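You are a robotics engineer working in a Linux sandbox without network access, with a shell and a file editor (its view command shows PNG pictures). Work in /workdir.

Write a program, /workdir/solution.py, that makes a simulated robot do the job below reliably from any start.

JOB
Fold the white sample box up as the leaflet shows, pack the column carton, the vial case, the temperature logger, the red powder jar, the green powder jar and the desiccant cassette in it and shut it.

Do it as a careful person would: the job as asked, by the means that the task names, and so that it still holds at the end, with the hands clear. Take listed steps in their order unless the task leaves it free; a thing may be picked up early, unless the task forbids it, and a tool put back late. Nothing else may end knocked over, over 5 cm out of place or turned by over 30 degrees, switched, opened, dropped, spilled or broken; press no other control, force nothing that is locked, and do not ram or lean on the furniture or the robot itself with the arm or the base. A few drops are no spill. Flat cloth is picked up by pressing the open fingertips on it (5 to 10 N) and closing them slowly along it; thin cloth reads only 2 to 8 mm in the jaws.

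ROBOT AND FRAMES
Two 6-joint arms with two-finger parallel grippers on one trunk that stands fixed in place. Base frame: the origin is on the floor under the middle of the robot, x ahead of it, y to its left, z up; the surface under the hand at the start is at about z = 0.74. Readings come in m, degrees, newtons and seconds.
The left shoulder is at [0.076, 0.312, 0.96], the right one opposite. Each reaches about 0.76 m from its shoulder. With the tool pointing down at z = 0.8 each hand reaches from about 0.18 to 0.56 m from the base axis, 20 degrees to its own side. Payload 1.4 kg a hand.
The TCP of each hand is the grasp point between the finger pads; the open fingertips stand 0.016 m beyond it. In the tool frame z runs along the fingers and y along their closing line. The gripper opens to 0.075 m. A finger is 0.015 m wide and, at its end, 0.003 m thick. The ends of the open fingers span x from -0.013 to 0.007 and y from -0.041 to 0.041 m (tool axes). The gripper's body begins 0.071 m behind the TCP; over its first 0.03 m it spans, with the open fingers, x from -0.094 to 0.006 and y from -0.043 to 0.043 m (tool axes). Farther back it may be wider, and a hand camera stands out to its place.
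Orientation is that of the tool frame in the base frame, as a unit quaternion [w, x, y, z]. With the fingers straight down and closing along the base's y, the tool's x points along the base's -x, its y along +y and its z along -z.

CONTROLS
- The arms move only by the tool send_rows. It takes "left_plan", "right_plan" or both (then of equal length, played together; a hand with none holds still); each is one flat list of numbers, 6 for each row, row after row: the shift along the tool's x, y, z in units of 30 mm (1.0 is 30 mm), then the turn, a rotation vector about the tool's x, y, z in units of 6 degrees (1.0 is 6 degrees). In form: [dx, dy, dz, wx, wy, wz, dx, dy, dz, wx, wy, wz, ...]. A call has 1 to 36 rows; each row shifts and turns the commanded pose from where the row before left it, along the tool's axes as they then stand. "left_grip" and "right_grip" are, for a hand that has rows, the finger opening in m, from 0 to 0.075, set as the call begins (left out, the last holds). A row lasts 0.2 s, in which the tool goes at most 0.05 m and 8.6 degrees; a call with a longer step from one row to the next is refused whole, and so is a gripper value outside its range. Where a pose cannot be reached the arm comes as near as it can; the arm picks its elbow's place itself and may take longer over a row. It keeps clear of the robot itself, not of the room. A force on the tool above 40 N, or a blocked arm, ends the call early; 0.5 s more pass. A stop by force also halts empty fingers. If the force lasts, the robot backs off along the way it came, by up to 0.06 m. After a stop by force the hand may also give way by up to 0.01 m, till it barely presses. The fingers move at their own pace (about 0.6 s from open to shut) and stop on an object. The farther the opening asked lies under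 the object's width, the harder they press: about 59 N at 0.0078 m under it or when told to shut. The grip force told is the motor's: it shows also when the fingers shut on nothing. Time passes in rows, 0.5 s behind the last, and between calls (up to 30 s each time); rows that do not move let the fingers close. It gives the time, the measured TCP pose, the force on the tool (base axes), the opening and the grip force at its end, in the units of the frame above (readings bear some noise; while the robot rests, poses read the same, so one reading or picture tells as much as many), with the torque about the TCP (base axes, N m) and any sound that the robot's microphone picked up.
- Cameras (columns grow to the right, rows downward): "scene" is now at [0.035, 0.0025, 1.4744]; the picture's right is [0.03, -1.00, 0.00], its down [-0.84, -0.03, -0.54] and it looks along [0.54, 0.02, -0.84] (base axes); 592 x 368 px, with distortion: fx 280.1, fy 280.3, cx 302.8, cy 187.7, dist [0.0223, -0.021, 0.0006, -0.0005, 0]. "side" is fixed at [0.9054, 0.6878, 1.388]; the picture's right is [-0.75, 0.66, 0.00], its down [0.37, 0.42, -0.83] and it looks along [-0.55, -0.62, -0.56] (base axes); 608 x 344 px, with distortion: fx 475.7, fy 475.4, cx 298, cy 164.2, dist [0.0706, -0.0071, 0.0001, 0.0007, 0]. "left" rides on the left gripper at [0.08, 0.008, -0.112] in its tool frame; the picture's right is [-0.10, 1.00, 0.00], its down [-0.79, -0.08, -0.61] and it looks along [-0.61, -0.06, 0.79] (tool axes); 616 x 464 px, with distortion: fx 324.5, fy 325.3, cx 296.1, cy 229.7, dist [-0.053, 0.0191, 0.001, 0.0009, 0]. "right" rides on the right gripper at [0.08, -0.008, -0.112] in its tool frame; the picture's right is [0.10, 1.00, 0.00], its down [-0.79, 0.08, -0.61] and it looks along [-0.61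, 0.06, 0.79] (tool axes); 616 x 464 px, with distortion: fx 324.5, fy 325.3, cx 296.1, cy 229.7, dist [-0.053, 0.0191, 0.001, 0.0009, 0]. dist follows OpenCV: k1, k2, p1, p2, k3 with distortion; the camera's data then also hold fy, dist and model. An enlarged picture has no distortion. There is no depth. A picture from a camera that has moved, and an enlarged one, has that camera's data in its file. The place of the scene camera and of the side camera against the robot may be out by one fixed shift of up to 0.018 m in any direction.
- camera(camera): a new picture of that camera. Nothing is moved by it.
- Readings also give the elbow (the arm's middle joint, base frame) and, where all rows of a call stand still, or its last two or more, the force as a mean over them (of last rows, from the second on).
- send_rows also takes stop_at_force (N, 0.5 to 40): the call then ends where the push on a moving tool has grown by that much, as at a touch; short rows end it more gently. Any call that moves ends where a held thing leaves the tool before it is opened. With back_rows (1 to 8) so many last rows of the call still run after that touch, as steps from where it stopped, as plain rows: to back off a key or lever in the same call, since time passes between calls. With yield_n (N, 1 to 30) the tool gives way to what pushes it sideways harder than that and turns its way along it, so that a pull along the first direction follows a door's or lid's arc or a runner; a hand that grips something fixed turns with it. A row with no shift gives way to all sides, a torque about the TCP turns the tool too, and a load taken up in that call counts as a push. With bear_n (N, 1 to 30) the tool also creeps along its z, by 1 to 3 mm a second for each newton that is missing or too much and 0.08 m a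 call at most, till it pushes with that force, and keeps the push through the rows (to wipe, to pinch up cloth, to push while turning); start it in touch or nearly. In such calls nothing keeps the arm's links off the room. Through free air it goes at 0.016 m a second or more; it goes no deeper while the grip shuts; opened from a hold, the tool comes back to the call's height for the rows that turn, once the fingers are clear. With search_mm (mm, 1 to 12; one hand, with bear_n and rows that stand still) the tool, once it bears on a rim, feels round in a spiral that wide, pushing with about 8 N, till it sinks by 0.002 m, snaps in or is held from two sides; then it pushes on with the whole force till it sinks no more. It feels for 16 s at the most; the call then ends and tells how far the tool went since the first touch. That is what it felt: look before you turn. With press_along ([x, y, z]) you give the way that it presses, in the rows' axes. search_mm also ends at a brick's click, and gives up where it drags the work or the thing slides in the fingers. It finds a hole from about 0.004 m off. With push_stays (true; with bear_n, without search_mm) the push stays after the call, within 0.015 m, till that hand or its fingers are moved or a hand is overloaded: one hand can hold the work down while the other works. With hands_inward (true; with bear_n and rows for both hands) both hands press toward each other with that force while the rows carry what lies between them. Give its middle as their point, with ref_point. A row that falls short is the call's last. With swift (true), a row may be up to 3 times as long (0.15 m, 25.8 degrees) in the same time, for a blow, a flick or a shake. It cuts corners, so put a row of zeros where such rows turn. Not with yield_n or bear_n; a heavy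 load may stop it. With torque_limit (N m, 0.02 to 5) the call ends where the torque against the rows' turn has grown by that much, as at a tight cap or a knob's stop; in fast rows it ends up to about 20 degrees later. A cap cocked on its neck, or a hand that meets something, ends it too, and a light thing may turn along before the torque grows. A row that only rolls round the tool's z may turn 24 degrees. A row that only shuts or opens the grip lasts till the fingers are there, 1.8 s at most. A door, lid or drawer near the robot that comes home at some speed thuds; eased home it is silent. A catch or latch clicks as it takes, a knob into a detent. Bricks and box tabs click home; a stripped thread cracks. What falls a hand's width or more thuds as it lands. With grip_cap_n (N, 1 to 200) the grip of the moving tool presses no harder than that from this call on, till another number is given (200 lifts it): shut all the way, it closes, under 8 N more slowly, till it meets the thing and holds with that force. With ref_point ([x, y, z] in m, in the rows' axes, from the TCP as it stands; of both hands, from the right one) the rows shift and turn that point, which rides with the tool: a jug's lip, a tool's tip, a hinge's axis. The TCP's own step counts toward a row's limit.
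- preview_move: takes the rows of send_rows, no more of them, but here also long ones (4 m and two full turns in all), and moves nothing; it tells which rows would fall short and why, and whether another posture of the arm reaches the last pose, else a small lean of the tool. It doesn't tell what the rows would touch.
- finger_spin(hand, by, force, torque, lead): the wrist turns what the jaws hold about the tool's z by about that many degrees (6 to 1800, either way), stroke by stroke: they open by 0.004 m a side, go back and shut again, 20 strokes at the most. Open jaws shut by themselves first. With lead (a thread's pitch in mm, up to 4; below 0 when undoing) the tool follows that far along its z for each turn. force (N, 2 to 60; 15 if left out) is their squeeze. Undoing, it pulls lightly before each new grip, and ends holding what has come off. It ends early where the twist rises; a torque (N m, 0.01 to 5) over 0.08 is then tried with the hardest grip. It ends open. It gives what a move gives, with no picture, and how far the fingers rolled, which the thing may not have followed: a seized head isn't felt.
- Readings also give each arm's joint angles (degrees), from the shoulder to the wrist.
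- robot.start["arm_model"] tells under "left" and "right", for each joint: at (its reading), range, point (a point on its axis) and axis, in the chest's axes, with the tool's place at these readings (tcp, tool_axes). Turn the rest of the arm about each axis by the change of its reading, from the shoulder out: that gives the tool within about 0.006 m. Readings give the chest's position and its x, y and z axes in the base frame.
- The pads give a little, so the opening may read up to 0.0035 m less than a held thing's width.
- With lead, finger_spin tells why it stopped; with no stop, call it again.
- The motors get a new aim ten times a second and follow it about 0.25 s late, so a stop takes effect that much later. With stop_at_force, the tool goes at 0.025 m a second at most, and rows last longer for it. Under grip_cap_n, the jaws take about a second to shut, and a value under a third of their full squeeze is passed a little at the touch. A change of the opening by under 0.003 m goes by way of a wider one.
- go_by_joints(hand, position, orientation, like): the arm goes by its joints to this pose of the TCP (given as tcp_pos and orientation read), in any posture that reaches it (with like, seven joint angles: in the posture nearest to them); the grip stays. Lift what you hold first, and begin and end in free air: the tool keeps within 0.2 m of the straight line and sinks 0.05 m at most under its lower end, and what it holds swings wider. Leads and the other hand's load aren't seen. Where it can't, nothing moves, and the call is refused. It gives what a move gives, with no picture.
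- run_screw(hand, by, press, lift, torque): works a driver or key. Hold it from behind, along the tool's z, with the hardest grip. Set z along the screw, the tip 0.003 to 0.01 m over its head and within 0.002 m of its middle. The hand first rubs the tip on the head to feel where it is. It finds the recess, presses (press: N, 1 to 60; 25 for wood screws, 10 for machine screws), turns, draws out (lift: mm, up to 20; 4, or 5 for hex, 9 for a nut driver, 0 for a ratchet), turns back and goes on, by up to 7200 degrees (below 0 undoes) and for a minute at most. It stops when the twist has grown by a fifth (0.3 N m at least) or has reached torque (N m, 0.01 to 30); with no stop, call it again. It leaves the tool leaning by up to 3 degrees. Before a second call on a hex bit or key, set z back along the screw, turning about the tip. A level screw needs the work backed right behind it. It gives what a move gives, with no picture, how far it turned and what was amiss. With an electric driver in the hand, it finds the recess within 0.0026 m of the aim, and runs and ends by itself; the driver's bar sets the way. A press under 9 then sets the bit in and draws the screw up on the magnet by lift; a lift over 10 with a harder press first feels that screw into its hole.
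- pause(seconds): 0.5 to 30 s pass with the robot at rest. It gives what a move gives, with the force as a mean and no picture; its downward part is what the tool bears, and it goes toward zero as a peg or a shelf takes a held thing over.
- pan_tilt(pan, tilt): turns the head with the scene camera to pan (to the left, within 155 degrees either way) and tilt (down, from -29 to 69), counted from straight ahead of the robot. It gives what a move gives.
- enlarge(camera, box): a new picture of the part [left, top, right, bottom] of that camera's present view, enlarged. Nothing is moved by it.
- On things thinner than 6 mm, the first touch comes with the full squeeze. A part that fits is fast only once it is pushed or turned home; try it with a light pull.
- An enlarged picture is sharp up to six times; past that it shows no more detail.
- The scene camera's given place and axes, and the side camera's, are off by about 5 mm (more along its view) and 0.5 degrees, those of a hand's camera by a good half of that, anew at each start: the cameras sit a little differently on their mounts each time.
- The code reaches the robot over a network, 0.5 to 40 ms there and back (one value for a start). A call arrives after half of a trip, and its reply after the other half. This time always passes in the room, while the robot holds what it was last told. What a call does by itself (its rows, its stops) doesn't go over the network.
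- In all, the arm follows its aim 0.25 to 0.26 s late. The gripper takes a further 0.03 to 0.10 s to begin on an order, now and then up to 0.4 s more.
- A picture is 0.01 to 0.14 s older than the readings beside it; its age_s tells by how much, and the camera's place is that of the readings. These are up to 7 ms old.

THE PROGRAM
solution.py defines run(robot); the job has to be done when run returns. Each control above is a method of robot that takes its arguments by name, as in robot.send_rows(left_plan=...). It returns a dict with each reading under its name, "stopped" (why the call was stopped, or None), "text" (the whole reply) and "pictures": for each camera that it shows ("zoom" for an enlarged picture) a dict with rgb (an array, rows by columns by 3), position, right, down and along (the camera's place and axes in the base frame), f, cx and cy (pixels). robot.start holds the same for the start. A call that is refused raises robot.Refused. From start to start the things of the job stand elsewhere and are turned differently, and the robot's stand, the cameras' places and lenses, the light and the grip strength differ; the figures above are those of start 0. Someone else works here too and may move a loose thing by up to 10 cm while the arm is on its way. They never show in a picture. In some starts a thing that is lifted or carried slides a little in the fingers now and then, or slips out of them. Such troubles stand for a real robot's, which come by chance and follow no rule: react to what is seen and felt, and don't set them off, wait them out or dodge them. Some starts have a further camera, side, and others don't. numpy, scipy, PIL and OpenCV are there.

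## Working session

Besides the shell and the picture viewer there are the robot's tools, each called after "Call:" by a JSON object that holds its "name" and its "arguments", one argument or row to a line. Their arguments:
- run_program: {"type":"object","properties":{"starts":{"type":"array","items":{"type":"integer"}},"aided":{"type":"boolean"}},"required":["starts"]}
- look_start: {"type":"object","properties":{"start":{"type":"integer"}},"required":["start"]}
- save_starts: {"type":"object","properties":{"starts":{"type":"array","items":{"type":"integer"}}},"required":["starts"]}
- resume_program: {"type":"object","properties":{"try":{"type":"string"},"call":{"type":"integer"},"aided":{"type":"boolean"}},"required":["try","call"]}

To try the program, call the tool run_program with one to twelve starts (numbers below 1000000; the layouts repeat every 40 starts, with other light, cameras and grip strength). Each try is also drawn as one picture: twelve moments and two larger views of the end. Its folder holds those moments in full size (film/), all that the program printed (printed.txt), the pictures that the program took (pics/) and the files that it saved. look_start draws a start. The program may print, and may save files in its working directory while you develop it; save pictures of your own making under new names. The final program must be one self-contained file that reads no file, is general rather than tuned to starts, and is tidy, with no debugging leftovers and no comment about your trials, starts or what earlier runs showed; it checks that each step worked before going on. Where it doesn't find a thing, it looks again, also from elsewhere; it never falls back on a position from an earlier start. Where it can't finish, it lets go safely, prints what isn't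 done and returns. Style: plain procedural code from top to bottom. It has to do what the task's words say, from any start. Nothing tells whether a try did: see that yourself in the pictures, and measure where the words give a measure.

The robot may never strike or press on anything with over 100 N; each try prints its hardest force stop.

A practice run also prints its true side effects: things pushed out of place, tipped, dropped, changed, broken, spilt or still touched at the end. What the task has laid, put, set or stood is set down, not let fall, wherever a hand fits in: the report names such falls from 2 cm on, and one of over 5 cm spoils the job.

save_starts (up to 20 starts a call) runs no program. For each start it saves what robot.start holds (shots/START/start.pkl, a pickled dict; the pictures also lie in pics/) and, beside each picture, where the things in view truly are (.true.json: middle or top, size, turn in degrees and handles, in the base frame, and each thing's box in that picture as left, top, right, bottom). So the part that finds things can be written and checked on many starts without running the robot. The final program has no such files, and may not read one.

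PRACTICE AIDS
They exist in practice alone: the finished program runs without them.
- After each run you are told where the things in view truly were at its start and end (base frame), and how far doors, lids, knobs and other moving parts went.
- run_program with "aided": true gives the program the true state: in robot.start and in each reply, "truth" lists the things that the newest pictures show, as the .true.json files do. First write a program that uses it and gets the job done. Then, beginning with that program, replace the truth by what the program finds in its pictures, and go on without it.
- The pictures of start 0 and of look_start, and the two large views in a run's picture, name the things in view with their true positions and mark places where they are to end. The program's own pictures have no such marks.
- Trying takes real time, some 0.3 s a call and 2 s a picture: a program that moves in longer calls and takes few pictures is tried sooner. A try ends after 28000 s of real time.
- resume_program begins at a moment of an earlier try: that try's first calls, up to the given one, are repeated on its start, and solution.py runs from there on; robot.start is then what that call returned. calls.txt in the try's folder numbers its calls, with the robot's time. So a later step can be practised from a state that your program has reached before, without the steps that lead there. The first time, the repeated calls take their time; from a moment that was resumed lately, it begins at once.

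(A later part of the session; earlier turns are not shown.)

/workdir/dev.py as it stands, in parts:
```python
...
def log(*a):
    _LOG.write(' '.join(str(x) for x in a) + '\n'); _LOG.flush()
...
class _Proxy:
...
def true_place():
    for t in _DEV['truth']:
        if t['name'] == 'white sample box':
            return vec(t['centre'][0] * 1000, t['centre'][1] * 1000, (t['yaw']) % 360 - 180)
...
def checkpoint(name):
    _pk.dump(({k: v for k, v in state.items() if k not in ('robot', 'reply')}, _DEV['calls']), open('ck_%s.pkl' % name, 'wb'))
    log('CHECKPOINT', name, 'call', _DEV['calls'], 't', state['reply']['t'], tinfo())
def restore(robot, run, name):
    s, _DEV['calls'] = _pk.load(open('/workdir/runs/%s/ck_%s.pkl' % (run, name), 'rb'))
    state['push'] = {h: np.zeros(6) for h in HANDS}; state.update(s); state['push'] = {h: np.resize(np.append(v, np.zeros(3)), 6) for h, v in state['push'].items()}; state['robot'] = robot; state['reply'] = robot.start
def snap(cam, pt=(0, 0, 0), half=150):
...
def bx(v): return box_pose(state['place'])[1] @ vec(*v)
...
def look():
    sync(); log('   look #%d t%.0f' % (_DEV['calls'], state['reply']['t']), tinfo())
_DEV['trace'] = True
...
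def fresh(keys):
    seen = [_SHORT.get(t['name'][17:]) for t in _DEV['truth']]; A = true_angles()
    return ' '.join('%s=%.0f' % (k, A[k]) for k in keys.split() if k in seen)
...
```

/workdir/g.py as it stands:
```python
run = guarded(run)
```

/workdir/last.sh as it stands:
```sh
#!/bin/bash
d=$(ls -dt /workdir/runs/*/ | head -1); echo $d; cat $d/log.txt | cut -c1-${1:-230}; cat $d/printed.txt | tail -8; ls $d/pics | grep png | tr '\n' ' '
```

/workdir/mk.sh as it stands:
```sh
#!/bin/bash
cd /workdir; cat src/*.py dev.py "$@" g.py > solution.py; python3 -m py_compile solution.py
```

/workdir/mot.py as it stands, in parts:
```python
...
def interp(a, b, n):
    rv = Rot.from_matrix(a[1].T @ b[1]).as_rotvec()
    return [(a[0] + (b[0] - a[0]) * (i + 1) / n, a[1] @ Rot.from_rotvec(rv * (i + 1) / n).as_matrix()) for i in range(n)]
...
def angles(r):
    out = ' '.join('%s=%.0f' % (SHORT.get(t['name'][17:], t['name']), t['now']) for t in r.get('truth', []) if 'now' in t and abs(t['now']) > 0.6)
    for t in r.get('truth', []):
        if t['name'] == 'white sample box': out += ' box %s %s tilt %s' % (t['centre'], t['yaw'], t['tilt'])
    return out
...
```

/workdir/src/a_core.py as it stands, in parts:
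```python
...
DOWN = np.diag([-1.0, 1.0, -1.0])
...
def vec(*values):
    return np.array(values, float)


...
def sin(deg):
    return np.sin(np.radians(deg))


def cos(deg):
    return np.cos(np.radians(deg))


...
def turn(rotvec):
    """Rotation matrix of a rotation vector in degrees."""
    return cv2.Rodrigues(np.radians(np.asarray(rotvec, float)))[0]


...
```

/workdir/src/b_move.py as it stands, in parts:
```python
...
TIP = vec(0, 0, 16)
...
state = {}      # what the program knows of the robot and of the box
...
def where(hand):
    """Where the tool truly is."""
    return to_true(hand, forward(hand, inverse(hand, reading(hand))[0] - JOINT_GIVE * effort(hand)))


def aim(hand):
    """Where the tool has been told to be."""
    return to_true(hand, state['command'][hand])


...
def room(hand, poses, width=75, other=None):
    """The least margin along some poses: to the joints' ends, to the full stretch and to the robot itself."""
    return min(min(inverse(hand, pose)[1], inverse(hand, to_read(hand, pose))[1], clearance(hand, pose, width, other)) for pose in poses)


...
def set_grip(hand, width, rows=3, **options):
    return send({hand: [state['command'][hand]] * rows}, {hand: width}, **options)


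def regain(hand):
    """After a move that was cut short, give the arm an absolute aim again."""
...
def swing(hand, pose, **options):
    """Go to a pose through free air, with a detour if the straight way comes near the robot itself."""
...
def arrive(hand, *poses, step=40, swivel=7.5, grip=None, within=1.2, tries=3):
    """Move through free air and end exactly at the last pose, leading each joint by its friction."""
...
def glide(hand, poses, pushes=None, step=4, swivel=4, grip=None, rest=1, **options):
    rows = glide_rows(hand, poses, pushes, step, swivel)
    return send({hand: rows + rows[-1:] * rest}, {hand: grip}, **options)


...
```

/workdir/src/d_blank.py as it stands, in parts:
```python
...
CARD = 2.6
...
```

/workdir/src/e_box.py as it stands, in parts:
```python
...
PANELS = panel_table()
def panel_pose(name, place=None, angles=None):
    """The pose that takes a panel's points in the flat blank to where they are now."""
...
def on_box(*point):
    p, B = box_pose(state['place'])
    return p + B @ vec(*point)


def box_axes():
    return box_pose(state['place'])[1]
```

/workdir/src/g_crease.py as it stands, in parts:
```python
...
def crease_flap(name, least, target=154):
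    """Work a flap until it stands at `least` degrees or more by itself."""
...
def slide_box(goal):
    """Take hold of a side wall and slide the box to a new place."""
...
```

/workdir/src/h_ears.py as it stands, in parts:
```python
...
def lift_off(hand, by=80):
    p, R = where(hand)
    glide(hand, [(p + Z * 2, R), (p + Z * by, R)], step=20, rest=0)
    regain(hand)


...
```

```bash
cd /workdir && ./last.sh 170 | sed 's/nS.89 fS.89 nFE.90 fFE.90 nBE.85 fBE.85 F.89 T.8. I.94//'
```

```text
/workdir/runs/069_start17/
   look #313 t628 nS=89 fS=89 nFE=90 fFE~90 nBE=85 fBE=85 F=90 T=84 I=95 box [ 407. -213.    2.]
F=90 T=87 I=94 nS=89 fS=89
   look #318 t644 nS~89 fS=89 nFE~90 fFE~90 nBE=85 fBE=85 F~90 T~87 I~94 box [ 407. -213.    2.]
CHECKPOINT hem call 318 t 644.3 nS~89 fS=89 nFE~90 fFE~90 nBE=85 fBE=85 F~90 T~87 I~94 box [ 407. -213.    2.]
   look #327 t663  box [ 355. -126.    0.]
#327 -- near wing d-29 o40 r-0 N-3 f1 g0 lag8  b0
#333 firm d21 o64 r-4 N27 f23 g16 lag26 nW=-3 b0
#334 roll d19 o31 r13 N26 f23 g0 lag53 nW=6 b0
#335 roll d19 o0 r31 N23 f21 g37 lag91 nW=6 b0
#336 open d20 o74 r31 N12 f13 g0 lag23 nW=6 b0
   look #337 t685  nW=6 box [ 355. -127.   -1.]
#337 -- near wing d-53 o75 r0 N1 f2 g0 lag1  b-0
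  #338 TEXT ["right hand out of reach, approached as far as the arm can: row 7 (row 7: the arm would meet the robot's body; short by 0.002 m and 7.0 degrees)"]
  #339 TEXT ["right hand out of reach, approached as far as the arm can: row 1 (row 1: the arm would meet the robot's body; short by 0.01 m and 7.0 degrees)"]
   look #340 t689  nW=6 box [ 355. -127.   -1.]
#340 -- near wing d-61 o75 r-0 N0 f1 g0 lag0  b-0
  #341 TEXT ["right hand out of reach, approached as far as the arm can: row 1 (row 1: the arm would meet the robot's body; short by 0.006 m and 5.0 degrees)"]
  #342 TEXT ["right hand out of reach, approached as far as the arm can: row 1 (row 1: the arm would meet the robot's body; short by 0.01 m and 7.0 degrees)"]
   look #343 t691  nW=6 box [ 355. -127.   -1.]
#343 -- near wing d-61 o75 r-0 N0 f2 g0 lag0  b-0
  #344 TEXT ["right hand out of reach, approached as far as the arm can: row 1 (row 1: the arm would meet the robot's body; short by 0.005 m and 7.0 degrees)"]
  #345 TEXT ["right hand out of reach, approached as far as the arm can: row 1 (row 1: the arm would meet the robot's body; short by 0.01 m and 7.0 degrees)"]
   look #346 t694  nW=6 box [ 355. -127.   -1.]
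#346 -- near wing d-60 o75 r-0 N0 f1 g0 lag0  b-0
  #347 TEXT ["right hand out of reach, approached as far as the arm can: row 1 (row 1: the arm would meet the robot's body; short by 0.007 m and 7.0 degrees)"]
  #348 TEXT ["right hand out of reach, approached as far as the arm can: row 1 (row 1: the arm would meet the robot's body; short by 0.01 m and 7.0 degrees)"]
   look #349 t696  nW=6 box [ 355. -127.   -1.]
#349 -- near wing d-61 o75 r-0 N0 f1 g0 lag0  b-0
  #350 TEXT ["right hand out of reach, approached as far as the arm can: row 1 (row 1: the arm would meet the robot's body; short by 0.006 m and 7.0 degrees)"]
  #351 TEXT ["right hand out of reach, approached as far as the arm can: row 1 (row 1: the arm would meet the robot's body; short by 0.01 m and 7.0 degrees)"]
   look #352 t698  nW=6 box [ 355. -127.   -1.]
#352 -- near wing d-61 o75 r-0 N-0 f1 g0 lag0  b-0
  #353 TEXT ["right hand out of reach, approached as far as the arm can: row 1 (row 1: the arm would meet the robot's body; short by 0.006 m and 7.0 degrees)"]
  #354 TEXT ["right hand out of reach, approached as far as the arm can: row 1 (row 1: the arm would meet the robot's body; short by 0.01 m and 7.0 degrees)"]
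   look #355 t700  nW=6 box [ 355. -127.   -1.]
#355 -- near wing d-61 o75 r-0 N-0 f1 g0 lag0  b-0
  #356 TEXT ["right hand out of reach, approached as far as the arm can: row 1 (row 1: the arm would meet the robot's body; short by 0.007 m and 7.0 degrees)"]
  #357 TEXT ["right hand out of reach, approached as far as the arm can: row 1 (row 1: the arm would meet the robot's body; short by 0.009 m and 7.0 degrees)"]
   look #358 t703  nW=6 box [ 355. -127.   -1.]
#358 -- near wing d-61 o75 r-0 N-0 f1 g0 lag0  b-0
  #359 TEXT ["right hand out of reach, approached as far as the arm can: row 1 (row 1: the arm would meet the robot's body; short by 0.007 m and 7.0 degrees)"]
  #360 TEXT ["right hand out of reach, approached as far as the arm can: row 1 (row 1: the arm would meet the robot's body; short by 0.01 m and 7.0 degrees)"]
   look #361 t705  nW=6 box [ 355. -127.   -1.]
Traceback (most recent call last):
  File "solution.py", line 1148, in run
    try: f(robot)
         ~^^^^^^^
  File "solution.py", line 1168, in run
    crease_flap('near wing', 88, 157); crease_flap('far wing', 88, 157); checkpoint('wings')
    ~~~~~~~~~~~^^^^^^^^^^^^^^^^^^^^^^
  File "solution.py", line 901, in crease_flap
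    raise Trouble('the %s would not stay up' % name)
<run_path>.Trouble: the near wing would not stay up
ls: cannot access '/workdir/runs/069_start17//pics': No such file or directory
```

```bash
cd /workdir && cat > e33.py <<'EOF'
def run(robot):
    robot = _Proxy(robot); restore(robot, '069_start17', 'hem'); look()
    slide_box(vec(398, -110, 0))
    crease_flap('near wing', 88, 157); checkpoint('nw'); slide_box(vec(365, -110, 0)); crease_flap('far wing', 88, 157); checkpoint('wings')
    crease_flap('lid flap', 50); checkpoint('flap60'); crease_flap('lid flap', 88, 160); checkpoint('flap90')
    snap('side', (0, -100, 30), 220)
EOF
sed -i "s/    sync(); log('   look #%d t%.0f' % (_DEV\['calls'\], state\['reply'\]\['t'\]), tinfo())/    old = dict(state.get('angles', {})); sync(); log('   look #%d t%.0f' % (_DEV['calls'], state['reply']['t']), ' '.join('%s=%.0f' % (k, v) for k, v in true_angles().items() if abs(v - old.get(_LONG[k], 0)) > 1), state['place'].round())/" dev.py; sed -i 's/    for _ in range(9):\n        if flap_angle/XX/' src/g_crease.py; ./mk.sh e33.py
```

```text
(no output)
```

Call:
{"name": "resume_program", "arguments": {
  "try": "069_start17",
  "call": 318,
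  "aided": true
}}

```text
start 17: the program ran to its end; ended at 838 s after 100 calls; force stops 0; side effects: none; picture: runs/070_start17/film.png
truly, at the start (base frame, m): white sample box middle [0.433, -0.177, 0.741], turned 175.0 degrees; column carton middle [0.537, 0.143, 0.754], turned -93.0 degrees; white sample box inside top [0.433, -0.178, 0.743], turned 175.0 degrees; vial case middle [0.471, 0.191, 0.754], turned -102.0 degrees; temperature logger middle [0.462, 0.098, 0.752], turned -16.0 degrees; red powder jar middle [0.4, 0.206, 0.754], turned -96.0 degrees; green powder jar middle [0.39, 0.107, 0.754], turned -96.0 degrees; desiccant cassette middle [0.338, 0.162, 0.753], turned -101.0 degrees; steel sample tray middle [0.437, 0.152, 0.746], turned -96.0 degrees; white sample box right front ear middle [0.317, -0.054, 0.741], turned to -0.0 degrees (shut 90.0, open 0.0); white sample box right side middle [0.307, -0.166, 0.741], turned to 0.0 degrees (shut 90.0, open 0.0); white sample box inner wall middle [0.446, -0.012, 0.741], turned to -0.0 degrees (shut 90.0, open 0.0); white sample box wall top middle [0.444, -0.039, 0.741], turned to -0.0 degrees (shut 90.0, open 0.0); white sample box front wall middle [0.442, -0.066, 0.741], turned to -0.0 degrees (shut 90.0, open 0.0); white sample box right back ear middle [0.299, -0.276, 0.741], turned to 0.0 degrees (shut 90.0, open 0.0); white sample box back wall middle [0.424, -0.287, 0.741], turned to -0.0 degrees (shut 90.0, open 0.0)
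truly, at the end (base frame, m): white sample box middle [0.363, -0.114, 0.742], turned 179.0 degrees; column carton middle [0.537, 0.143, 0.754], turned -93.0 degrees; white sample box inside top [0.363, -0.116, 0.743], turned 179.0 degrees; vial case middle [0.471, 0.191, 0.754], turned -102.0 degrees; temperature logger middle [0.462, 0.098, 0.752], turned -16.0 degrees; red powder jar middle [0.4, 0.206, 0.754], turned -96.0 degrees; green powder jar middle [0.39, 0.107, 0.754], turned -96.0 degrees; desiccant cassette middle [0.338, 0.162, 0.753], turned -101.0 degrees; white sample box lid flap middle [0.36, -0.41, 0.761], turned to 94.5 degrees (shut 90.0, open 0.0); white sample box lid middle [0.36, -0.33, 0.741], turned to 0.0 degrees (shut 90.0, open 0.0); white sample box right lid wing middle [0.264, -0.332, 0.76], turned to 93.3 degrees (shut 90.0, open 0.0); white sample box left lid wing middle [0.457, -0.334, 0.76], turned to 90.3 degrees (shut 90.0, open 0.0); white sample box back wall middle [0.362, -0.225, 0.742], turned to -0.0 degrees (shut 90.0, open 0.0); white sample box right back ear middle [0.287, -0.199, 0.766], turned to 85.0 degrees (shut 90.0, open 0.0); white sample box left back ear middle [0.437, -0.2, 0.766], turned to 85.1 degrees (shut 90.0, open 0.0); white sample box right side middle [0.261, -0.113, 0.766], turned to 89.0 degrees (shut 90.0, open 0.0)
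truly, parts that move: white sample box right front ear turns from 90 (shut) to 0 (open) degrees: -0 at the start, -0 to 89.8 on the way, 89.6 at the end; white sample box right side turns from 90 (shut) to 0 (open) degrees: 0 at the start, 0 to 89.1 on the way, 89 at the end; white sample box inner wall turns from 90 (shut) to 0 (open) degrees: -0 at the start, -0 to 94.8 on the way, 93.6 at the end; white sample box wall top turns from 90 (shut) to 0 (open) degrees: -0 at the start, -0 to 86.8 on the way, 85.5 at the end; white sample box front wall turns from 90 (shut) to 0 (open) degrees: -0 at the start, -0 to 90.4 on the way, 89.4 at the end; white sample box right back ear turns from 90 (shut) to 0 (open) degrees: 0 at the start, 0 to 85.1 on the way, 85 at the end; white sample box back wall turns from 90 (shut) to 0 (open) degrees: -0 at the start, -0.2 to -0 on the way, -0 at the end; white sample box left side turns from 90 (shut) to 0 (open) degrees: 89 at the start, 89 to 89.1 on the way, 89 at the end
```

```bash
cd /workdir && ./last.sh 130 | head -90
```

```text
/workdir/runs/070_start17/
   look #318 t644  [ 407. -212.    2.]
   look #327 t664 T=86 [ 398. -112.   -1.]
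#327 -- near wing d11 o40 r-0 N-3 f2 g0 lag8  b-0
#333 firm d15 o55 r-2 N28 f24 g13 lag26  b-0
#334 roll d13 o53 r16 N28 f28 g16 lag63 nW=26 b-0
#335 roll d3 o42 r36 N26 f23 g6 lag103 nW=45 b-1
#336 open d7 o74 r35 N12 f13 g0 lag25 nW=20 b-1
   look #337 t682 nW=20 [ 398. -112.   -1.]
#337 -- near wing d2 o75 r0 N-1 f2 g0 lag2  b-0
#342 roll d23 o58 r15 N25 f28 g8 lag54 nW=48 b-0
#343 roll d20 o28 r29 N25 f21 g0 lag81 nW=107 b-0
#344 draw d18 o16 r31 N28 f25 g0 lag98 nW=139 b-0
#345 open d23 o74 r30 N13 f13 g0 lag21 nW=72 b-0
   look #346 t698 nW=72 [ 398. -113.   -1.]
#346 -- near wing d18 o75 r0 N-0 f1 g0 lag1  b-0
#350 flat 112 o44 r27 d43 o43 r28 N20 f20 g0 lag62 nW=115 b1
#351 flat 137 o31 r28 d42 o32 r28 N21 f22 g0 lag62 nW=140 b1
#352 flat 149 o27 r25 d42 o26 r25 N21 f20 g0 lag49 nW=151 b1
#353 flat 157 o24 r20 d41 o24 r20 N22 f19 g0 lag39 nW=159 b1
#354 open d42 o74 r19 N11 f9 g0 lag16 nW=94 b1
   look #355 t717 nW=93 [ 397. -113.   -1.]
CHECKPOINT nw call 355 t 717.0 nS=89 fS~89 nFE~90 fFE~90 nBE=85 fBE=85 F~89 T~86 I~94 nW=93 box [ 397. -114.   -1.]
   look #362 t728  [ 366. -110.    0.]
#362 -- far wing d186 o40 r1 N-0 f2 g0 lag4  b-0
#368 firm d23 o53 r-4 N25 f28 g14 lag108  b-0
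#369 roll d22 o52 r16 N22 f27 g13 lag117 fW=27 b-1
#370 roll d17 o11 r32 N12 f11 g0 lag70 fW=18 b-3
#371 open d16 o74 r33 N11 f9 g0 lag52 fW=18 b-3
   look #372 t751 fW=18 [ 363. -110.   -1.]
#372 -- far wing d12 o74 r0 N-0 f3 g0 lag4  b0
#377 roll d35 o62 r16 N21 f25 g9 lag113 fW=53 b0
#378 roll d32 o27 r28 N19 f22 g0 lag102 fW=116 b0
#379 draw d30 o14 r31 N15 f19 g0 lag96 fW=152 b0
#380 open d29 o74 r31 N10 f8 g0 lag45 fW=80 b-1
   look #381 t768 fW=80 [ 362. -110.   -1.]
#381 -- far wing d23 o75 r0 N2 f2 g0 lag3  b0
#385 flat 112 o57 r26 d61 o56 r27 N19 f23 g0 lag90 fW=112 b1
#386 flat 137 o45 r24 d60 o45 r24 N21 f22 g0 lag98 fW=131 b1
#387 flat 149 o40 r20 d59 o40 r21 N25 f23 g0 lag95 fW=144 b1
#388 flat 157 o37 r17 d60 o37 r17 N25 f24 g0 lag88 fW=153 b1
#389 open d57 o74 r18 N16 f15 g0 lag37 fW=90 b1
   look #390 t787 fW=90 [ 363. -110.   -1.]
CHECKPOINT wings call 390 t 786.6 nS~89 fS=89 nFE~90 fFE~90 nBE=85 fBE=85 F~89 T~86 I~94 nW=93 fW=90 box [ 363. -111.   -1.]
#390 -- lid flap d67 o75 r0 N0 f2 g0 lag2  b1
#396 firm d23 o66 r-2 N25 f26 g13 lag54  b3
#397 roll d24 o63 r16 N20 f26 g14 lag60 LF=31 b3
#398 roll d22 o37 r33 N24 f27 g0 lag68 LF=25 b3
#399 open d19 o74 r34 N12 f12 g0 lag21 LF=25 b3
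   look #400 t805 LF=25 [ 363. -112.   -1.]
#400 -- lid flap d25 o75 r-0 N-2 f1 g0 lag5  b1
#405 roll d31 o52 r14 N19 f24 g1 lag51 LF=73 b2
#406 roll d29 o18 r28 N23 f23 g0 lag58 LF=150 b1
#407 open d27 o74 r29 N11 f14 g0 lag20 LF=77 b1
   look #408 t819 LF=77 [ 363. -112.   -1.]
CHECKPOINT flap60 call 408 t 818.8 nS=89 fS~89 nFE~90 fFE~90 nBE=85 fBE=85 F~89 T~86 I~94 nW=93 fW=90 LF=77 box [ 363. -113.   -1.
#408 -- lid flap d26 o75 r-0 N-5 f1 g0 lag9  b1
#412 flat 112 o54 r27 d57 o53 r27 N17 f21 g0 lag47 LF=117 b2
#413 flat 140 o40 r28 d56 o39 r28 N19 f24 g0 lag48 LF=142 b2
#414 flat 152 o34 r24 d54 o33 r26 N22 f20 g0 lag42 LF=152 b2
#415 flat 160 o29 r20 d54 o29 r21 N22 f19 g0 lag36 LF=161 b2
#416 open d53 o74 r21 N11 f11 g0 lag15 LF=94 b2
   look #417 t838 LF=94 [ 363. -113.   -1.]
CHECKPOINT flap90 call 417 t 837.5 nS=89 fS~89 nFE~90 fFE~90 nBE=85 fBE=85 F~89 T~86 I~94 nW=93 fW=90 LF=94 box [ 363. -114.   -1.
489_zoom.png 
```

```bash
cd /workdir && cat > src/j_lid.py <<'EOF'


# ---------------------------------------------------------------- the back wall and the lid

def flap_pose(back, height):
    """The right tool astride the lid's flap with the back wall raised to `back`; the tool lags a little behind the flap's turn."""
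    p, R = panel_pose('lid flap', angles={**state['angles'], 'back wall': back})
    up = R @ -Y
    axes = box_axes() @ turn(-X * (state['angles']['lid flap'] - 90 + back * 0.85)) @ DOWN
    return p + R @ PANELS['lid flap'][1] + up * height - axes @ TIP, axes


def raise_lid():
    """The left fingertips hold the bottom down while the right hand lifts the lid by its flap."""
    R = box_axes() @ turn(-X * 35) @ DOWN
    on = on_box(-20, -25, CARD) - R @ TIP, R
    start = state['angles']['back wall']
    if (swing('right', flap_pose(start, 90), grip=40, grip_cap_n=200) and swing('left', (on[0] + Z * 90, R), grip=0, grip_cap_n=20)
            and glide('left', [(on[0] + Z * 8, R), on, on], [np.zeros(3), np.zeros(3), -Z * 12], step=12)
            and arrive('right', flap_pose(start, 16), step=20, within=2) and set_grip('right', 0, rows=4, grip_cap_n=25)):
        for back in (20, 40, 60, 75, 86):
            glide('right', [flap_pose(back, 16)], box_axes() @ vec(0, sin(back), cos(back)) * 1.3, step=10, rest=20 if back > 80 else 0)
            log(back, fresh('B L LF'), true_place(), 'gap', room('right', [aim('right')]))
        glide('right', [flap_pose(back, 16) for back in (70, 52)], step=12, rest=0)
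        p, R = where('right')
        glide('right', [(p, R), (p, R), (p - R[:, 2] * 45, R), (p - R[:, 2] * 45 + Z * 50, R)], step=12, grip=45, grip_cap_n=200, rest=0)
    regain('right')


def lid_point(back, lid, along):
    """A point of the lid's outer face, `along` mm from the back wall, and the way into the lid there."""
    p, R = panel_pose('lid', angles={'back wall': back, 'lid': lid})
    return p + R @ vec(0, -135.1 - along, 0), R @ Z
EOF
cat > e34.py <<'EOF'
def run(robot):
    robot = _Proxy(robot); restore(robot, '070_start17', 'flap90'); look()
    raise_lid(); look()
    R = box_axes() @ turn(X * 10) @ DOWN
    B = state['angles']['back wall']
    corner = lid_point(B, 0, 162)[0]
    swing('right', (corner + bx((0, -45, 50)) - R @ TIP, R), grip=0, grip_cap_n=20)
    lift_off('left', 90); look(); checkpoint('raised'); snap('side', (0, -50, 60), 220)
    Q = box_axes() @ DOWN
    swing('left', (on_box(-60, 83, 100) - Q @ TIP, Q), grip=40, grip_cap_n=200)
    log('gap', room('left', [aim('left')]))
EOF
./mk.sh e34.py
```

```text
(no output)
```

Call:
{"name": "resume_program", "arguments": {
  "try": "070_start17",
  "call": 417,
  "aided": true
}}

```text
start 17: the program ran to its end; ended at 873 s after 19 calls; force stops 0; side effects: none; picture: runs/071_start17/film.png
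truly, at the start (base frame, m): white sample box middle [0.433, -0.177, 0.741], turned 175.0 degrees; column carton middle [0.537, 0.143, 0.754], turned -93.0 degrees; white sample box inside top [0.433, -0.178, 0.743], turned 175.0 degrees; vial case middle [0.471, 0.191, 0.754], turned -102.0 degrees; temperature logger middle [0.462, 0.098, 0.752], turned -16.0 degrees; red powder jar middle [0.4, 0.206, 0.754], turned -96.0 degrees; green powder jar middle [0.39, 0.107, 0.754], turned -96.0 degrees; desiccant cassette middle [0.338, 0.162, 0.753], turned -101.0 degrees; steel sample tray middle [0.437, 0.152, 0.746], turned -96.0 degrees; white sample box right front ear middle [0.317, -0.054, 0.741], turned to -0.0 degrees (shut 90.0, open 0.0); white sample box right side middle [0.307, -0.166, 0.741], turned to 0.0 degrees (shut 90.0, open 0.0); white sample box inner wall middle [0.446, -0.012, 0.741], turned to -0.0 degrees (shut 90.0, open 0.0); white sample box wall top middle [0.444, -0.039, 0.741], turned to -0.0 degrees (shut 90.0, open 0.0); white sample box front wall middle [0.442, -0.066, 0.741], turned to -0.0 degrees (shut 90.0, open 0.0); white sample box right back ear middle [0.299, -0.276, 0.741], turned to 0.0 degrees (shut 90.0, open 0.0); white sample box back wall middle [0.424, -0.287, 0.741], turned to -0.0 degrees (shut 90.0, open 0.0)
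truly, at the end (base frame, m): white sample box middle [0.363, -0.114, 0.741], turned 180.0 degrees; column carton middle [0.537, 0.143, 0.754], turned -93.0 degrees; white sample box inside top [0.363, -0.116, 0.743], turned 180.0 degrees; vial case middle [0.471, 0.191, 0.754], turned -102.0 degrees; temperature logger middle [0.462, 0.098, 0.752], turned -16.0 degrees; red powder jar middle [0.4, 0.206, 0.754], turned -96.0 degrees; green powder jar middle [0.39, 0.107, 0.754], turned -96.0 degrees; desiccant cassette middle [0.338, 0.162, 0.753], turned -101.0 degrees; white sample box lid flap middle [0.362, -0.406, 0.801], turned to 86.0 degrees (shut 90.0, open 0.0); white sample box wall top middle [0.364, -0.031, 0.79], turned to 85.3 degrees (shut 90.0, open 0.0); white sample box right front ear middle [0.291, -0.03, 0.766], turned to 89.6 degrees (shut 90.0, open 0.0); white sample box inner wall middle [0.364, -0.034, 0.766], turned to 93.8 degrees (shut 90.0, open 0.0); white sample box front wall middle [0.364, -0.027, 0.766], turned to 89.4 degrees (shut 90.0, open 0.0); white sample box right side middle [0.261, -0.114, 0.766], turned to 89.0 degrees (shut 90.0, open 0.0); white sample box lid middle [0.362, -0.328, 0.767], turned to -2.8 degrees (shut 90.0, open 0.0); white sample box left lid wing middle [0.459, -0.328, 0.786], turned to 90.2 degrees (shut 90.0, open 0.0)
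truly, parts that move: white sample box right front ear turns from 90 (shut) to 0 (open) degrees: -0 at the start, -0 to 89.6 on the way, 89.6 at the end; white sample box right side turns from 90 (shut) to 0 (open) degrees: 0 at the start, 0 to 89.1 on the way, 89 at the end; white sample box inner wall turns from 90 (shut) to 0 (open) degrees: -0 at the start, -0 to 93.8 on the way, 93.8 at the end; white sample box wall top turns from 90 (shut) to 0 (open) degrees: -0 at the start, -0 to 85.7 on the way, 85.3 at the end; white sample box front wall turns from 90 (shut) to 0 (open) degrees: -0 at the start, -0 to 89.4 on the way, 89.4 at the end; white sample box right back ear turns from 90 (shut) to 0 (open) degrees: 0 at the start, 0 to 86.1 on the way, 86 at the end; white sample box back wall turns from 90 (shut) to 0 (open) degrees: -0 at the start, -0.2 to 49.4 on the way, 13 at the end; white sample box left lid wing turns from 90 (shut) to 0 (open) degrees: 0.1 at the start, 0.1 to 153.1 on the way, 90.2 at the end
```

```bash
cd /workdir && ./last.sh 170 | head -90
```

```text
/workdir/runs/071_start17/
   look #417 t838  [ 363. -113.   -1.]
20 B=12 L=10 LF=90 [ 363. -114.   -1.] gap 43.47411106212695
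40 B=29 L=14 LF=86 [ 363. -114.   -1.] gap 25.094907418388658
60 B=49 L=14 LF=83 [ 363. -114.   -1.] gap -3.415532125770156
  #428 TEXT ['right hand out of reach, approached as far as the arm can: row 1 (row 1: joint 4 at its end (1 is at the shoulder); short by 0.006 m and 2.0 degrees)']
75 B=49 L=14 LF=84 [ 363. -114.    0.] gap -1.9594820186121211
  #429 TEXT ['right hand out of reach, approached as far as the arm can: row 1 (row 1: joint 4 at its end (1 is at the shoulder); short by 0.01 m and 2.0 degrees)']
86 B=49 L=14 LF=84 [ 363. -114.    0.] gap -1.9649081942907287
  #430 TEXT ['right hand out of reach, approached as far as the arm can: row 1 (row 1: joint 4 at its end (1 is at the shoulder); short by 0.01 m and 2.0 degrees)']
  #431 TEXT ['right hand out of reach, approached as far as the arm can: row 3 (row 3: joint 4 at its end (1 is at the shoulder); short by 0.01 m and 0.0 degrees)']
   look #432 t865 B=13 L=14 LF=84 [ 363. -113.    0.]
   look #434 t870 LF=86 [ 363. -113.    0.]
CHECKPOINT raised call 434 t 870.4 nS=89 fS=89 nFE=90 fFE~90 nBE=86 fBE~86 F=89 T=85 I=94 B~13 L~14 nW~93 fW~90 LF=86 box [ 363. -114.    0.]
gap 26.213384665570743
508_zoom.png 
```

```bash
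cd /workdir && cat > src/j_lid.py <<'EOF'


# ---------------------------------------------------------------- the back wall and the lid

def flap_pose(back, lid, height):
    """The right tool astride the lid's flap, with the back wall and the lid at the given angles."""
    p, R = panel_pose('lid flap', angles={**state['angles'], 'back wall': back, 'lid': lid})
    axes = R @ turn(X * 90) @ turn(-Y * 12) @ DOWN
    return p + R @ (PANELS['lid flap'][1] - Y * height) - axes @ TIP, axes


def sweep_pose(back, lid, reach=24):
    """The closed right jaws behind the lid's top end, `reach` mm past it."""
    p, R = panel_pose('lid', angles={'back wall': back, 'lid': lid})
    roll = np.interp(back + lid, (45, 100, 150), (45, 20, 10))
    axes = box_axes() @ turn(X * roll) @ turn(-Y * np.interp(back + lid, (30, 80, 130, 165), (10, 25, 25, 10))) @ DOWN
    down = box_axes() @ turn(X * min(roll - 13, 90 - back - lid)) @ -Z
    return p + R @ vec(0, -297.4, 0) + down * reach - axes @ vec(0, 3, 16), axes


def sweep(steps, push=1.6, **options):
    poses = [sweep_pose(*step) for step in steps]
    pushes = [box_axes() @ vec(0, sin(step[0] + step[1]), cos(step[0] + step[1])) * push for step in steps]
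    return glide('right', poses, pushes, step=10, swivel=5, **options)


def get_behind_lid():
    p, R = sweep_pose(state['angles']['back wall'], state['angles']['lid'])
    back = box_axes() @ -Y * 25
    return (swing('right', (p + back - R[:, 2] * 30 + Z * 50, R), grip=0, grip_cap_n=20)
            and glide('right', [(p + back, R), (p, R)], step=15, swivel=7, rest=0))


def raise_lid():
    """The left fingertips hold the bottom down while the right hand lifts the lid by its flap and then pushes it up from behind."""
    R = box_axes() @ turn(-X * 35) @ DOWN
    on = on_box(-20, -10, CARD) - R @ TIP, R
    start = state['angles']['back wall'], state['angles']['lid']
    if (swing('right', flap_pose(*start, 90), grip=40, grip_cap_n=200) and swing('left', (on[0] + Z * 90, R), grip=0, grip_cap_n=20)
            and glide('left', [(on[0] + Z * 8, R), on, on], [np.zeros(3), np.zeros(3), -Z * 14], step=12)
            and arrive('right', flap_pose(*start, 16), step=20, within=2) and set_grip('right', 0, rows=4, grip_cap_n=25)):
        steps = (8, 8), (22, 14), (40, 14)
        glide('right', [flap_pose(*step, 16) for step in steps], [box_axes() @ vec(0, sin(back), cos(back)) * 1.5 for back, _ in steps], step=10, rest=12)
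        log(fresh('B L LF'), true_place(), 'gap', room('right', [aim('right')]))
        glide('right', [flap_pose(22, 3, 16)], step=12, rest=0)
        p, R = where('right')
        glide('right', [(p, R), (p, R), (p - R[:, 2] * 45, R), (p - R[:, 2] * 45 + Z * 30, R)], step=12, grip=45, grip_cap_n=200, rest=0)
    look()
    if get_behind_lid():
        for step in ((35, 12), (55, 14), (75, 14), (90, 15), (90, 30)):
            sweep([step], rest=22 if step[1] == 30 else 0); log(step, fresh('B L LF'), true_place(), 'gap', room('right', [aim('right')]))
        sweep([(75, 14), (50, 6), (40, 0)], 0, rest=0)
    regain('right')
EOF
cat > e34.py <<'EOF'
def run(robot):
    robot = _Proxy(robot); restore(robot, '070_start17', 'flap90'); look()
    raise_lid(); lift_off('left', 90); look(); checkpoint('raised')
    Q = box_axes() @ turn(-Y * 5) @ DOWN
    def hold(z): return on_box(-40, 83, z) - Q @ TIP, Q
    swing('left', hold(100), grip=40, grip_cap_n=200); arrive('left', hold(25), step=20); set_grip('left', 0, rows=4, grip_cap_n=40)
    glide('left', [where('left')], -Z * 6)
    for step in ((60, 14), (80, 16), (90, 22), (90, 35)):
        sweep([step], rest=0); log(step, fresh('B L LF nW fW'), true_place(), 'gap', room('right', [aim('right')]))
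    checkpoint('half'); snap('side', (0, -20, 80), 180)
EOF
./mk.sh e34.py
```

```text
(no output)
```

Call:
{"name": "resume_program", "arguments": {
  "try": "070_start17",
  "call": 417,
  "aided": true
}}

```text
start 17: the program ran to its end; ended at 911 s after 31 calls; force stops 0; side effects: sample box front is still touched; sample box inner is still touched; picture: runs/072_start17/film.png
truly, at the start (base frame, m): white sample box middle [0.433, -0.177, 0.741], turned 175.0 degrees; column carton middle [0.537, 0.143, 0.754], turned -93.0 degrees; white sample box inside top [0.433, -0.178, 0.743], turned 175.0 degrees; vial case middle [0.471, 0.191, 0.754], turned -102.0 degrees; temperature logger middle [0.462, 0.098, 0.752], turned -16.0 degrees; red powder jar middle [0.4, 0.206, 0.754], turned -96.0 degrees; green powder jar middle [0.39, 0.107, 0.754], turned -96.0 degrees; desiccant cassette middle [0.338, 0.162, 0.753], turned -101.0 degrees; steel sample tray middle [0.437, 0.152, 0.746], turned -96.0 degrees; white sample box right front ear middle [0.317, -0.054, 0.741], turned to -0.0 degrees (shut 90.0, open 0.0); white sample box right side middle [0.307, -0.166, 0.741], turned to 0.0 degrees (shut 90.0, open 0.0); white sample box inner wall middle [0.446, -0.012, 0.741], turned to -0.0 degrees (shut 90.0, open 0.0); white sample box wall top middle [0.444, -0.039, 0.741], turned to -0.0 degrees (shut 90.0, open 0.0); white sample box front wall middle [0.442, -0.066, 0.741], turned to -0.0 degrees (shut 90.0, open 0.0); white sample box right back ear middle [0.299, -0.276, 0.741], turned to 0.0 degrees (shut 90.0, open 0.0); white sample box back wall middle [0.424, -0.287, 0.741], turned to -0.0 degrees (shut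 90.0, open 0.0)
truly, at the end (base frame, m): white sample box middle [0.363, -0.113, 0.741], turned 179.0 degrees; column carton middle [0.537, 0.143, 0.754], turned -93.0 degrees; white sample box inside top [0.363, -0.115, 0.743], turned 179.0 degrees; vial case middle [0.471, 0.191, 0.754], turned -102.0 degrees; temperature logger middle [0.462, 0.098, 0.752], turned -16.0 degrees; red powder jar middle [0.4, 0.206, 0.754], turned -96.0 degrees; green powder jar middle [0.39, 0.107, 0.754], turned -96.0 degrees; desiccant cassette middle [0.338, 0.162, 0.753], turned -101.0 degrees; white sample box inner wall middle [0.364, -0.033, 0.766], turned to 95.9 degrees (shut 90.0, open 0.0); white sample box front wall middle [0.364, -0.027, 0.766], turned to 89.9 degrees (shut 90.0, open 0.0); white sample box wall top middle [0.364, -0.03, 0.79], turned to 84.7 degrees (shut 90.0, open 0.0); white sample box right side middle [0.261, -0.112, 0.766], turned to 89.0 degrees (shut 90.0, open 0.0); white sample box left side middle [0.465, -0.115, 0.766], turned to 89.0 degrees (shut 90.0, open 0.0); white sample box right back ear middle [0.286, -0.198, 0.766], turned to 84.9 degrees (shut 90.0, open 0.0); white sample box left back ear middle [0.436, -0.2, 0.766], turned to 85.1 degrees (shut 90.0, open 0.0); white sample box back wall middle [0.361, -0.224, 0.746], turned to 11.4 degrees (shut 90.0, open 0.0)
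truly, parts that move: white sample box right front ear turns from 90 (shut) to 0 (open) degrees: -0 at the start, -0 to -0 on the way, -0 at the end; white sample box right side turns from 90 (shut) to 0 (open) degrees: 0 at the start, 0 to 89 on the way, 89 at the end; white sample box inner wall turns from 90 (shut) to 0 (open) degrees: -0 at the start, -0 to 95.9 on the way, 95.9 at the end; white sample box wall top turns from 90 (shut) to 0 (open) degrees: -0 at the start, -0 to 85.4 on the way, 84.7 at the end; white sample box front wall turns from 90 (shut) to 0 (open) degrees: -0 at the start, -0 to 90 on the way, 89.9 at the end; white sample box right back ear turns from 90 (shut) to 0 (open) degrees: 0 at the start, 0 to 85 on the way, 84.9 at the end; white sample box back wall turns from 90 (shut) to 0 (open) degrees: -0 at the start, -0 to 40.5 on the way, 11.4 at the end; white sample box lid flap turns from 90 (shut) to 0 (open) degrees: 94.5 at the start, 94.5 to 130.5 on the way, 94.5 at the end
```

```bash
cd /workdir && ./last.sh 170 | head -90
```

```text
/workdir/runs/072_start17/
   look #417 t838  [ 363. -113.   -1.]
B=40 L=14 LF=95 [ 363. -115.   -1.] gap 20.37307531150816
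   look #427 t866 B=11 L=14 [ 363. -114.   -1.]
(35, 12) L=-0 LF=95 [ 363. -115.   -1.] gap 32.03259719554636
(55, 14) B=11 [ 363. -115.   -1.] gap 47.240186620745845
(75, 14) B=11 [ 363. -115.   -1.] gap 46.62765057548819
(90, 15) B=11 [ 363. -115.   -1.] gap 49.208171744781964
(90, 30) B=11 [ 363. -115.   -1.] gap 27.252208044414914
   look #436 t893 L=-1 [ 363. -114.   -1.]
CHECKPOINT raised call 436 t 892.9 nS=89 fS~89 nFE~90 fFE~90 nBE~85 fBE~85 F=89 T=85 I=94 B~11 nW=93 fW=90 LF=95 box [ 363. -115.   -1.]
(60, 14) L=-1 nW=93 [ 363. -113.   -1.] gap 47.78675753295684
(80, 16) B=11 [ 363. -113.   -1.] gap 39.20681103554806
(90, 22) B=11 [ 363. -113.   -1.] gap -4.068415366178037
(90, 35) B=11 [ 363. -113.   -1.] gap -28.84921186100447
CHECKPOINT half call 447 t 910.8 nS=89 fS=89 nFE~90 fFE~90 nBE=85 fBE=85 F=90 T=85 I=96 B=11 L~-1 nW~93 fW~90 LF~95 box [ 363. -113.   -1.]
523_zoom.png 
```

```bash
cd /workdir && python3 - <<'EOF'
s=open('/workdir/src/j_lid.py').read()
s=s.replace("    look()\n    if get_behind_lid():","    look(); state['angles']['lid'] = 0; checkpoint('lifted')\n    if get_behind_lid():")
s=s.replace("steps = (8, 8), (22, 14), (40, 14)","steps = (8, 8), (22, 14), (45, 14)").replace("flap_pose(22, 3, 16)","flap_pose(24, 3, 16)")
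s=s.replace("for step in ((35, 12), (55, 14)","for step in ((22, 6), (35, 12), (55, 14)")
open('/workdir/src/j_lid.py','w').write(s)
EOF
./mk.sh e34.py
```

```text
(no output)
```

Call:
{"name": "resume_program", "arguments": {
  "try": "070_start17",
  "call": 417,
  "aided": true
}}

```text
start 17: the program ran to its end; ended at 912 s after 31 calls; force stops 0; side effects: sample box front is still touched; sample box inner is still touched; sample box lid is still touched; picture: runs/073_start17/film.png
truly, at the start (base frame, m): white sample box middle [0.433, -0.177, 0.741], turned 175.0 degrees; column carton middle [0.537, 0.143, 0.754], turned -93.0 degrees; white sample box inside top [0.433, -0.178, 0.743], turned 175.0 degrees; vial case middle [0.471, 0.191, 0.754], turned -102.0 degrees; temperature logger middle [0.462, 0.098, 0.752], turned -16.0 degrees; red powder jar middle [0.4, 0.206, 0.754], turned -96.0 degrees; green powder jar middle [0.39, 0.107, 0.754], turned -96.0 degrees; desiccant cassette middle [0.338, 0.162, 0.753], turned -101.0 degrees; steel sample tray middle [0.437, 0.152, 0.746], turned -96.0 degrees; white sample box right front ear middle [0.317, -0.054, 0.741], turned to -0.0 degrees (shut 90.0, open 0.0); white sample box right side middle [0.307, -0.166, 0.741], turned to 0.0 degrees (shut 90.0, open 0.0); white sample box inner wall middle [0.446, -0.012, 0.741], turned to -0.0 degrees (shut 90.0, open 0.0); white sample box wall top middle [0.444, -0.039, 0.741], turned to -0.0 degrees (shut 90.0, open 0.0); white sample box front wall middle [0.442, -0.066, 0.741], turned to -0.0 degrees (shut 90.0, open 0.0); white sample box right back ear middle [0.299, -0.276, 0.741], turned to 0.0 degrees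 (shut 90.0, open 0.0); white sample box back wall middle [0.424, -0.287, 0.741], turned to -0.0 degrees (shut 90.0, open 0.0)
truly, at the end (base frame, m): white sample box middle [0.363, -0.115, 0.742], turned 179.0 degrees; column carton middle [0.537, 0.143, 0.754], turned -93.0 degrees; white sample box inside top [0.363, -0.117, 0.743], turned 179.0 degrees; vial case middle [0.471, 0.191, 0.754], turned -102.0 degrees; temperature logger middle [0.462, 0.098, 0.752], turned -16.0 degrees; red powder jar middle [0.4, 0.206, 0.754], turned -96.0 degrees; green powder jar middle [0.39, 0.107, 0.754], turned -96.0 degrees; desiccant cassette middle [0.338, 0.162, 0.753], turned -101.0 degrees; white sample box lid flap middle [0.363, -0.089, 0.907], turned to 94.9 degrees (shut 90.0, open 0.0); white sample box wall top middle [0.364, -0.032, 0.79], turned to 85.0 degrees (shut 90.0, open 0.0); white sample box inner wall middle [0.364, -0.035, 0.766], turned to 95.5 degrees (shut 90.0, open 0.0); white sample box front wall middle [0.364, -0.028, 0.766], turned to 89.8 degrees (shut 90.0, open 0.0); white sample box lid middle [0.362, -0.152, 0.855], turned to 36.3 degrees (shut 90.0, open 0.0); white sample box right side middle [0.261, -0.114, 0.766], turned to 89.0 degrees (shut 90.0, open 0.0); white sample box right lid wing middle [0.266, -0.134, 0.846], turned to 93.2 degrees (shut 90.0, open 0.0); white sample box left lid wing middle [0.459, -0.137, 0.846], turned to 90.2 degrees (shut 90.0, open 0.0)
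truly, parts that move: white sample box right front ear turns from 90 (shut) to 0 (open) degrees: -0 at the start, -0 to -0 on the way, -0 at the end; white sample box right side turns from 90 (shut) to 0 (open) degrees: 0 at the start, 0 to 89 on the way, 89 at the end; white sample box inner wall turns from 90 (shut) to 0 (open) degrees: -0 at the start, -0 to 95.5 on the way, 95.5 at the end; white sample box wall top turns from 90 (shut) to 0 (open) degrees: -0 at the start, -0 to 85.4 on the way, 85 at the end; white sample box front wall turns from 90 (shut) to 0 (open) degrees: -0 at the start, -0 to 89.8 on the way, 89.8 at the end; white sample box right back ear turns from 90 (shut) to 0 (open) degrees: 0 at the start, 0 to 90 on the way, 86.1 at the end; white sample box back wall turns from 90 (shut) to 0 (open) degrees: -0 at the start, -0 to 90.5 on the way, 43.4 at the end; white sample box lid flap turns from 90 (shut) to 0 (open) degrees: 94.5 at the start, 94.5 to 95.5 on the way, 94.9 at the end
```

```bash
cd /workdir && ./last.sh 170 | head -90
```

```text
/workdir/runs/073_start17/
   look #417 t838  [ 363. -113.   -1.]
B=46 L=13 LF=94 [ 363. -114.   -1.] gap 4.852242948469424
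   look #427 t866 B=14 L=13 [ 363. -113.   -1.]
CHECKPOINT lifted call 427 t 866.0 nS=89 fS=89 nFE~90 fFE~90 nBE=86 fBE~85 F=90 T=85 I=94 B=14 L~13 nW~93 fW~90 LF=95 box [ 363. -114.   -1.]
(22, 6) L=2 LF=95 [ 363. -114.   -1.] gap 26.334103626582205
(35, 12) B=39 L=7 LF=95 [ 363. -114.   -1.] gap 32.24597757696675
(55, 14) B=58 L=11 LF=95 [ 363. -114.   -1.] gap 47.328332377876734
(75, 14) B=79 L=10 LF=95 [ 363. -114.   -1.] gap 46.71292880675418
(90, 15) B=90 L=15 LF=95 [ 363. -114.   -1.] gap 49.25177716551889
(90, 30) B=90 L=31 LF=95 [ 363. -114.   -1.] gap 25.83524471349523
   look #437 t895 B=90 L=14 [ 363. -113.   -1.]
CHECKPOINT raised call 437 t 894.7 nS=89 fS~89 nFE~90 fFE~90 nBE=86 fBE~85 F=89 T=85 I=94 B~90 L=14 nW=93 fW~90 LF=95 box [ 363. -114.   -1.]
(60, 14) L=16 LF=95 nW=93 fW=90 [ 363. -115.   -1.] gap 47.69422362188172
(80, 16) L=20 LF=95 nW=93 fW=90 [ 363. -115.   -1.] gap 38.42541438066783
(90, 22) L=24 LF=95 nW=93 fW=90 [ 363. -115.   -1.] gap -3.9330473270634556
(90, 35) L=36 LF=95 nW=93 fW=90 [ 363. -115.   -1.] gap -28.59549309609249
CHECKPOINT half call 447 t 911.6 nS=89 fS~89 nFE~90 fFE~90 nBE~86 fBE~85 F=90 T=85 I=96 B~90 L=36 nW=93 fW=90 LF=95 box [ 363. -115.   -1.]
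523_zoom.png 
```

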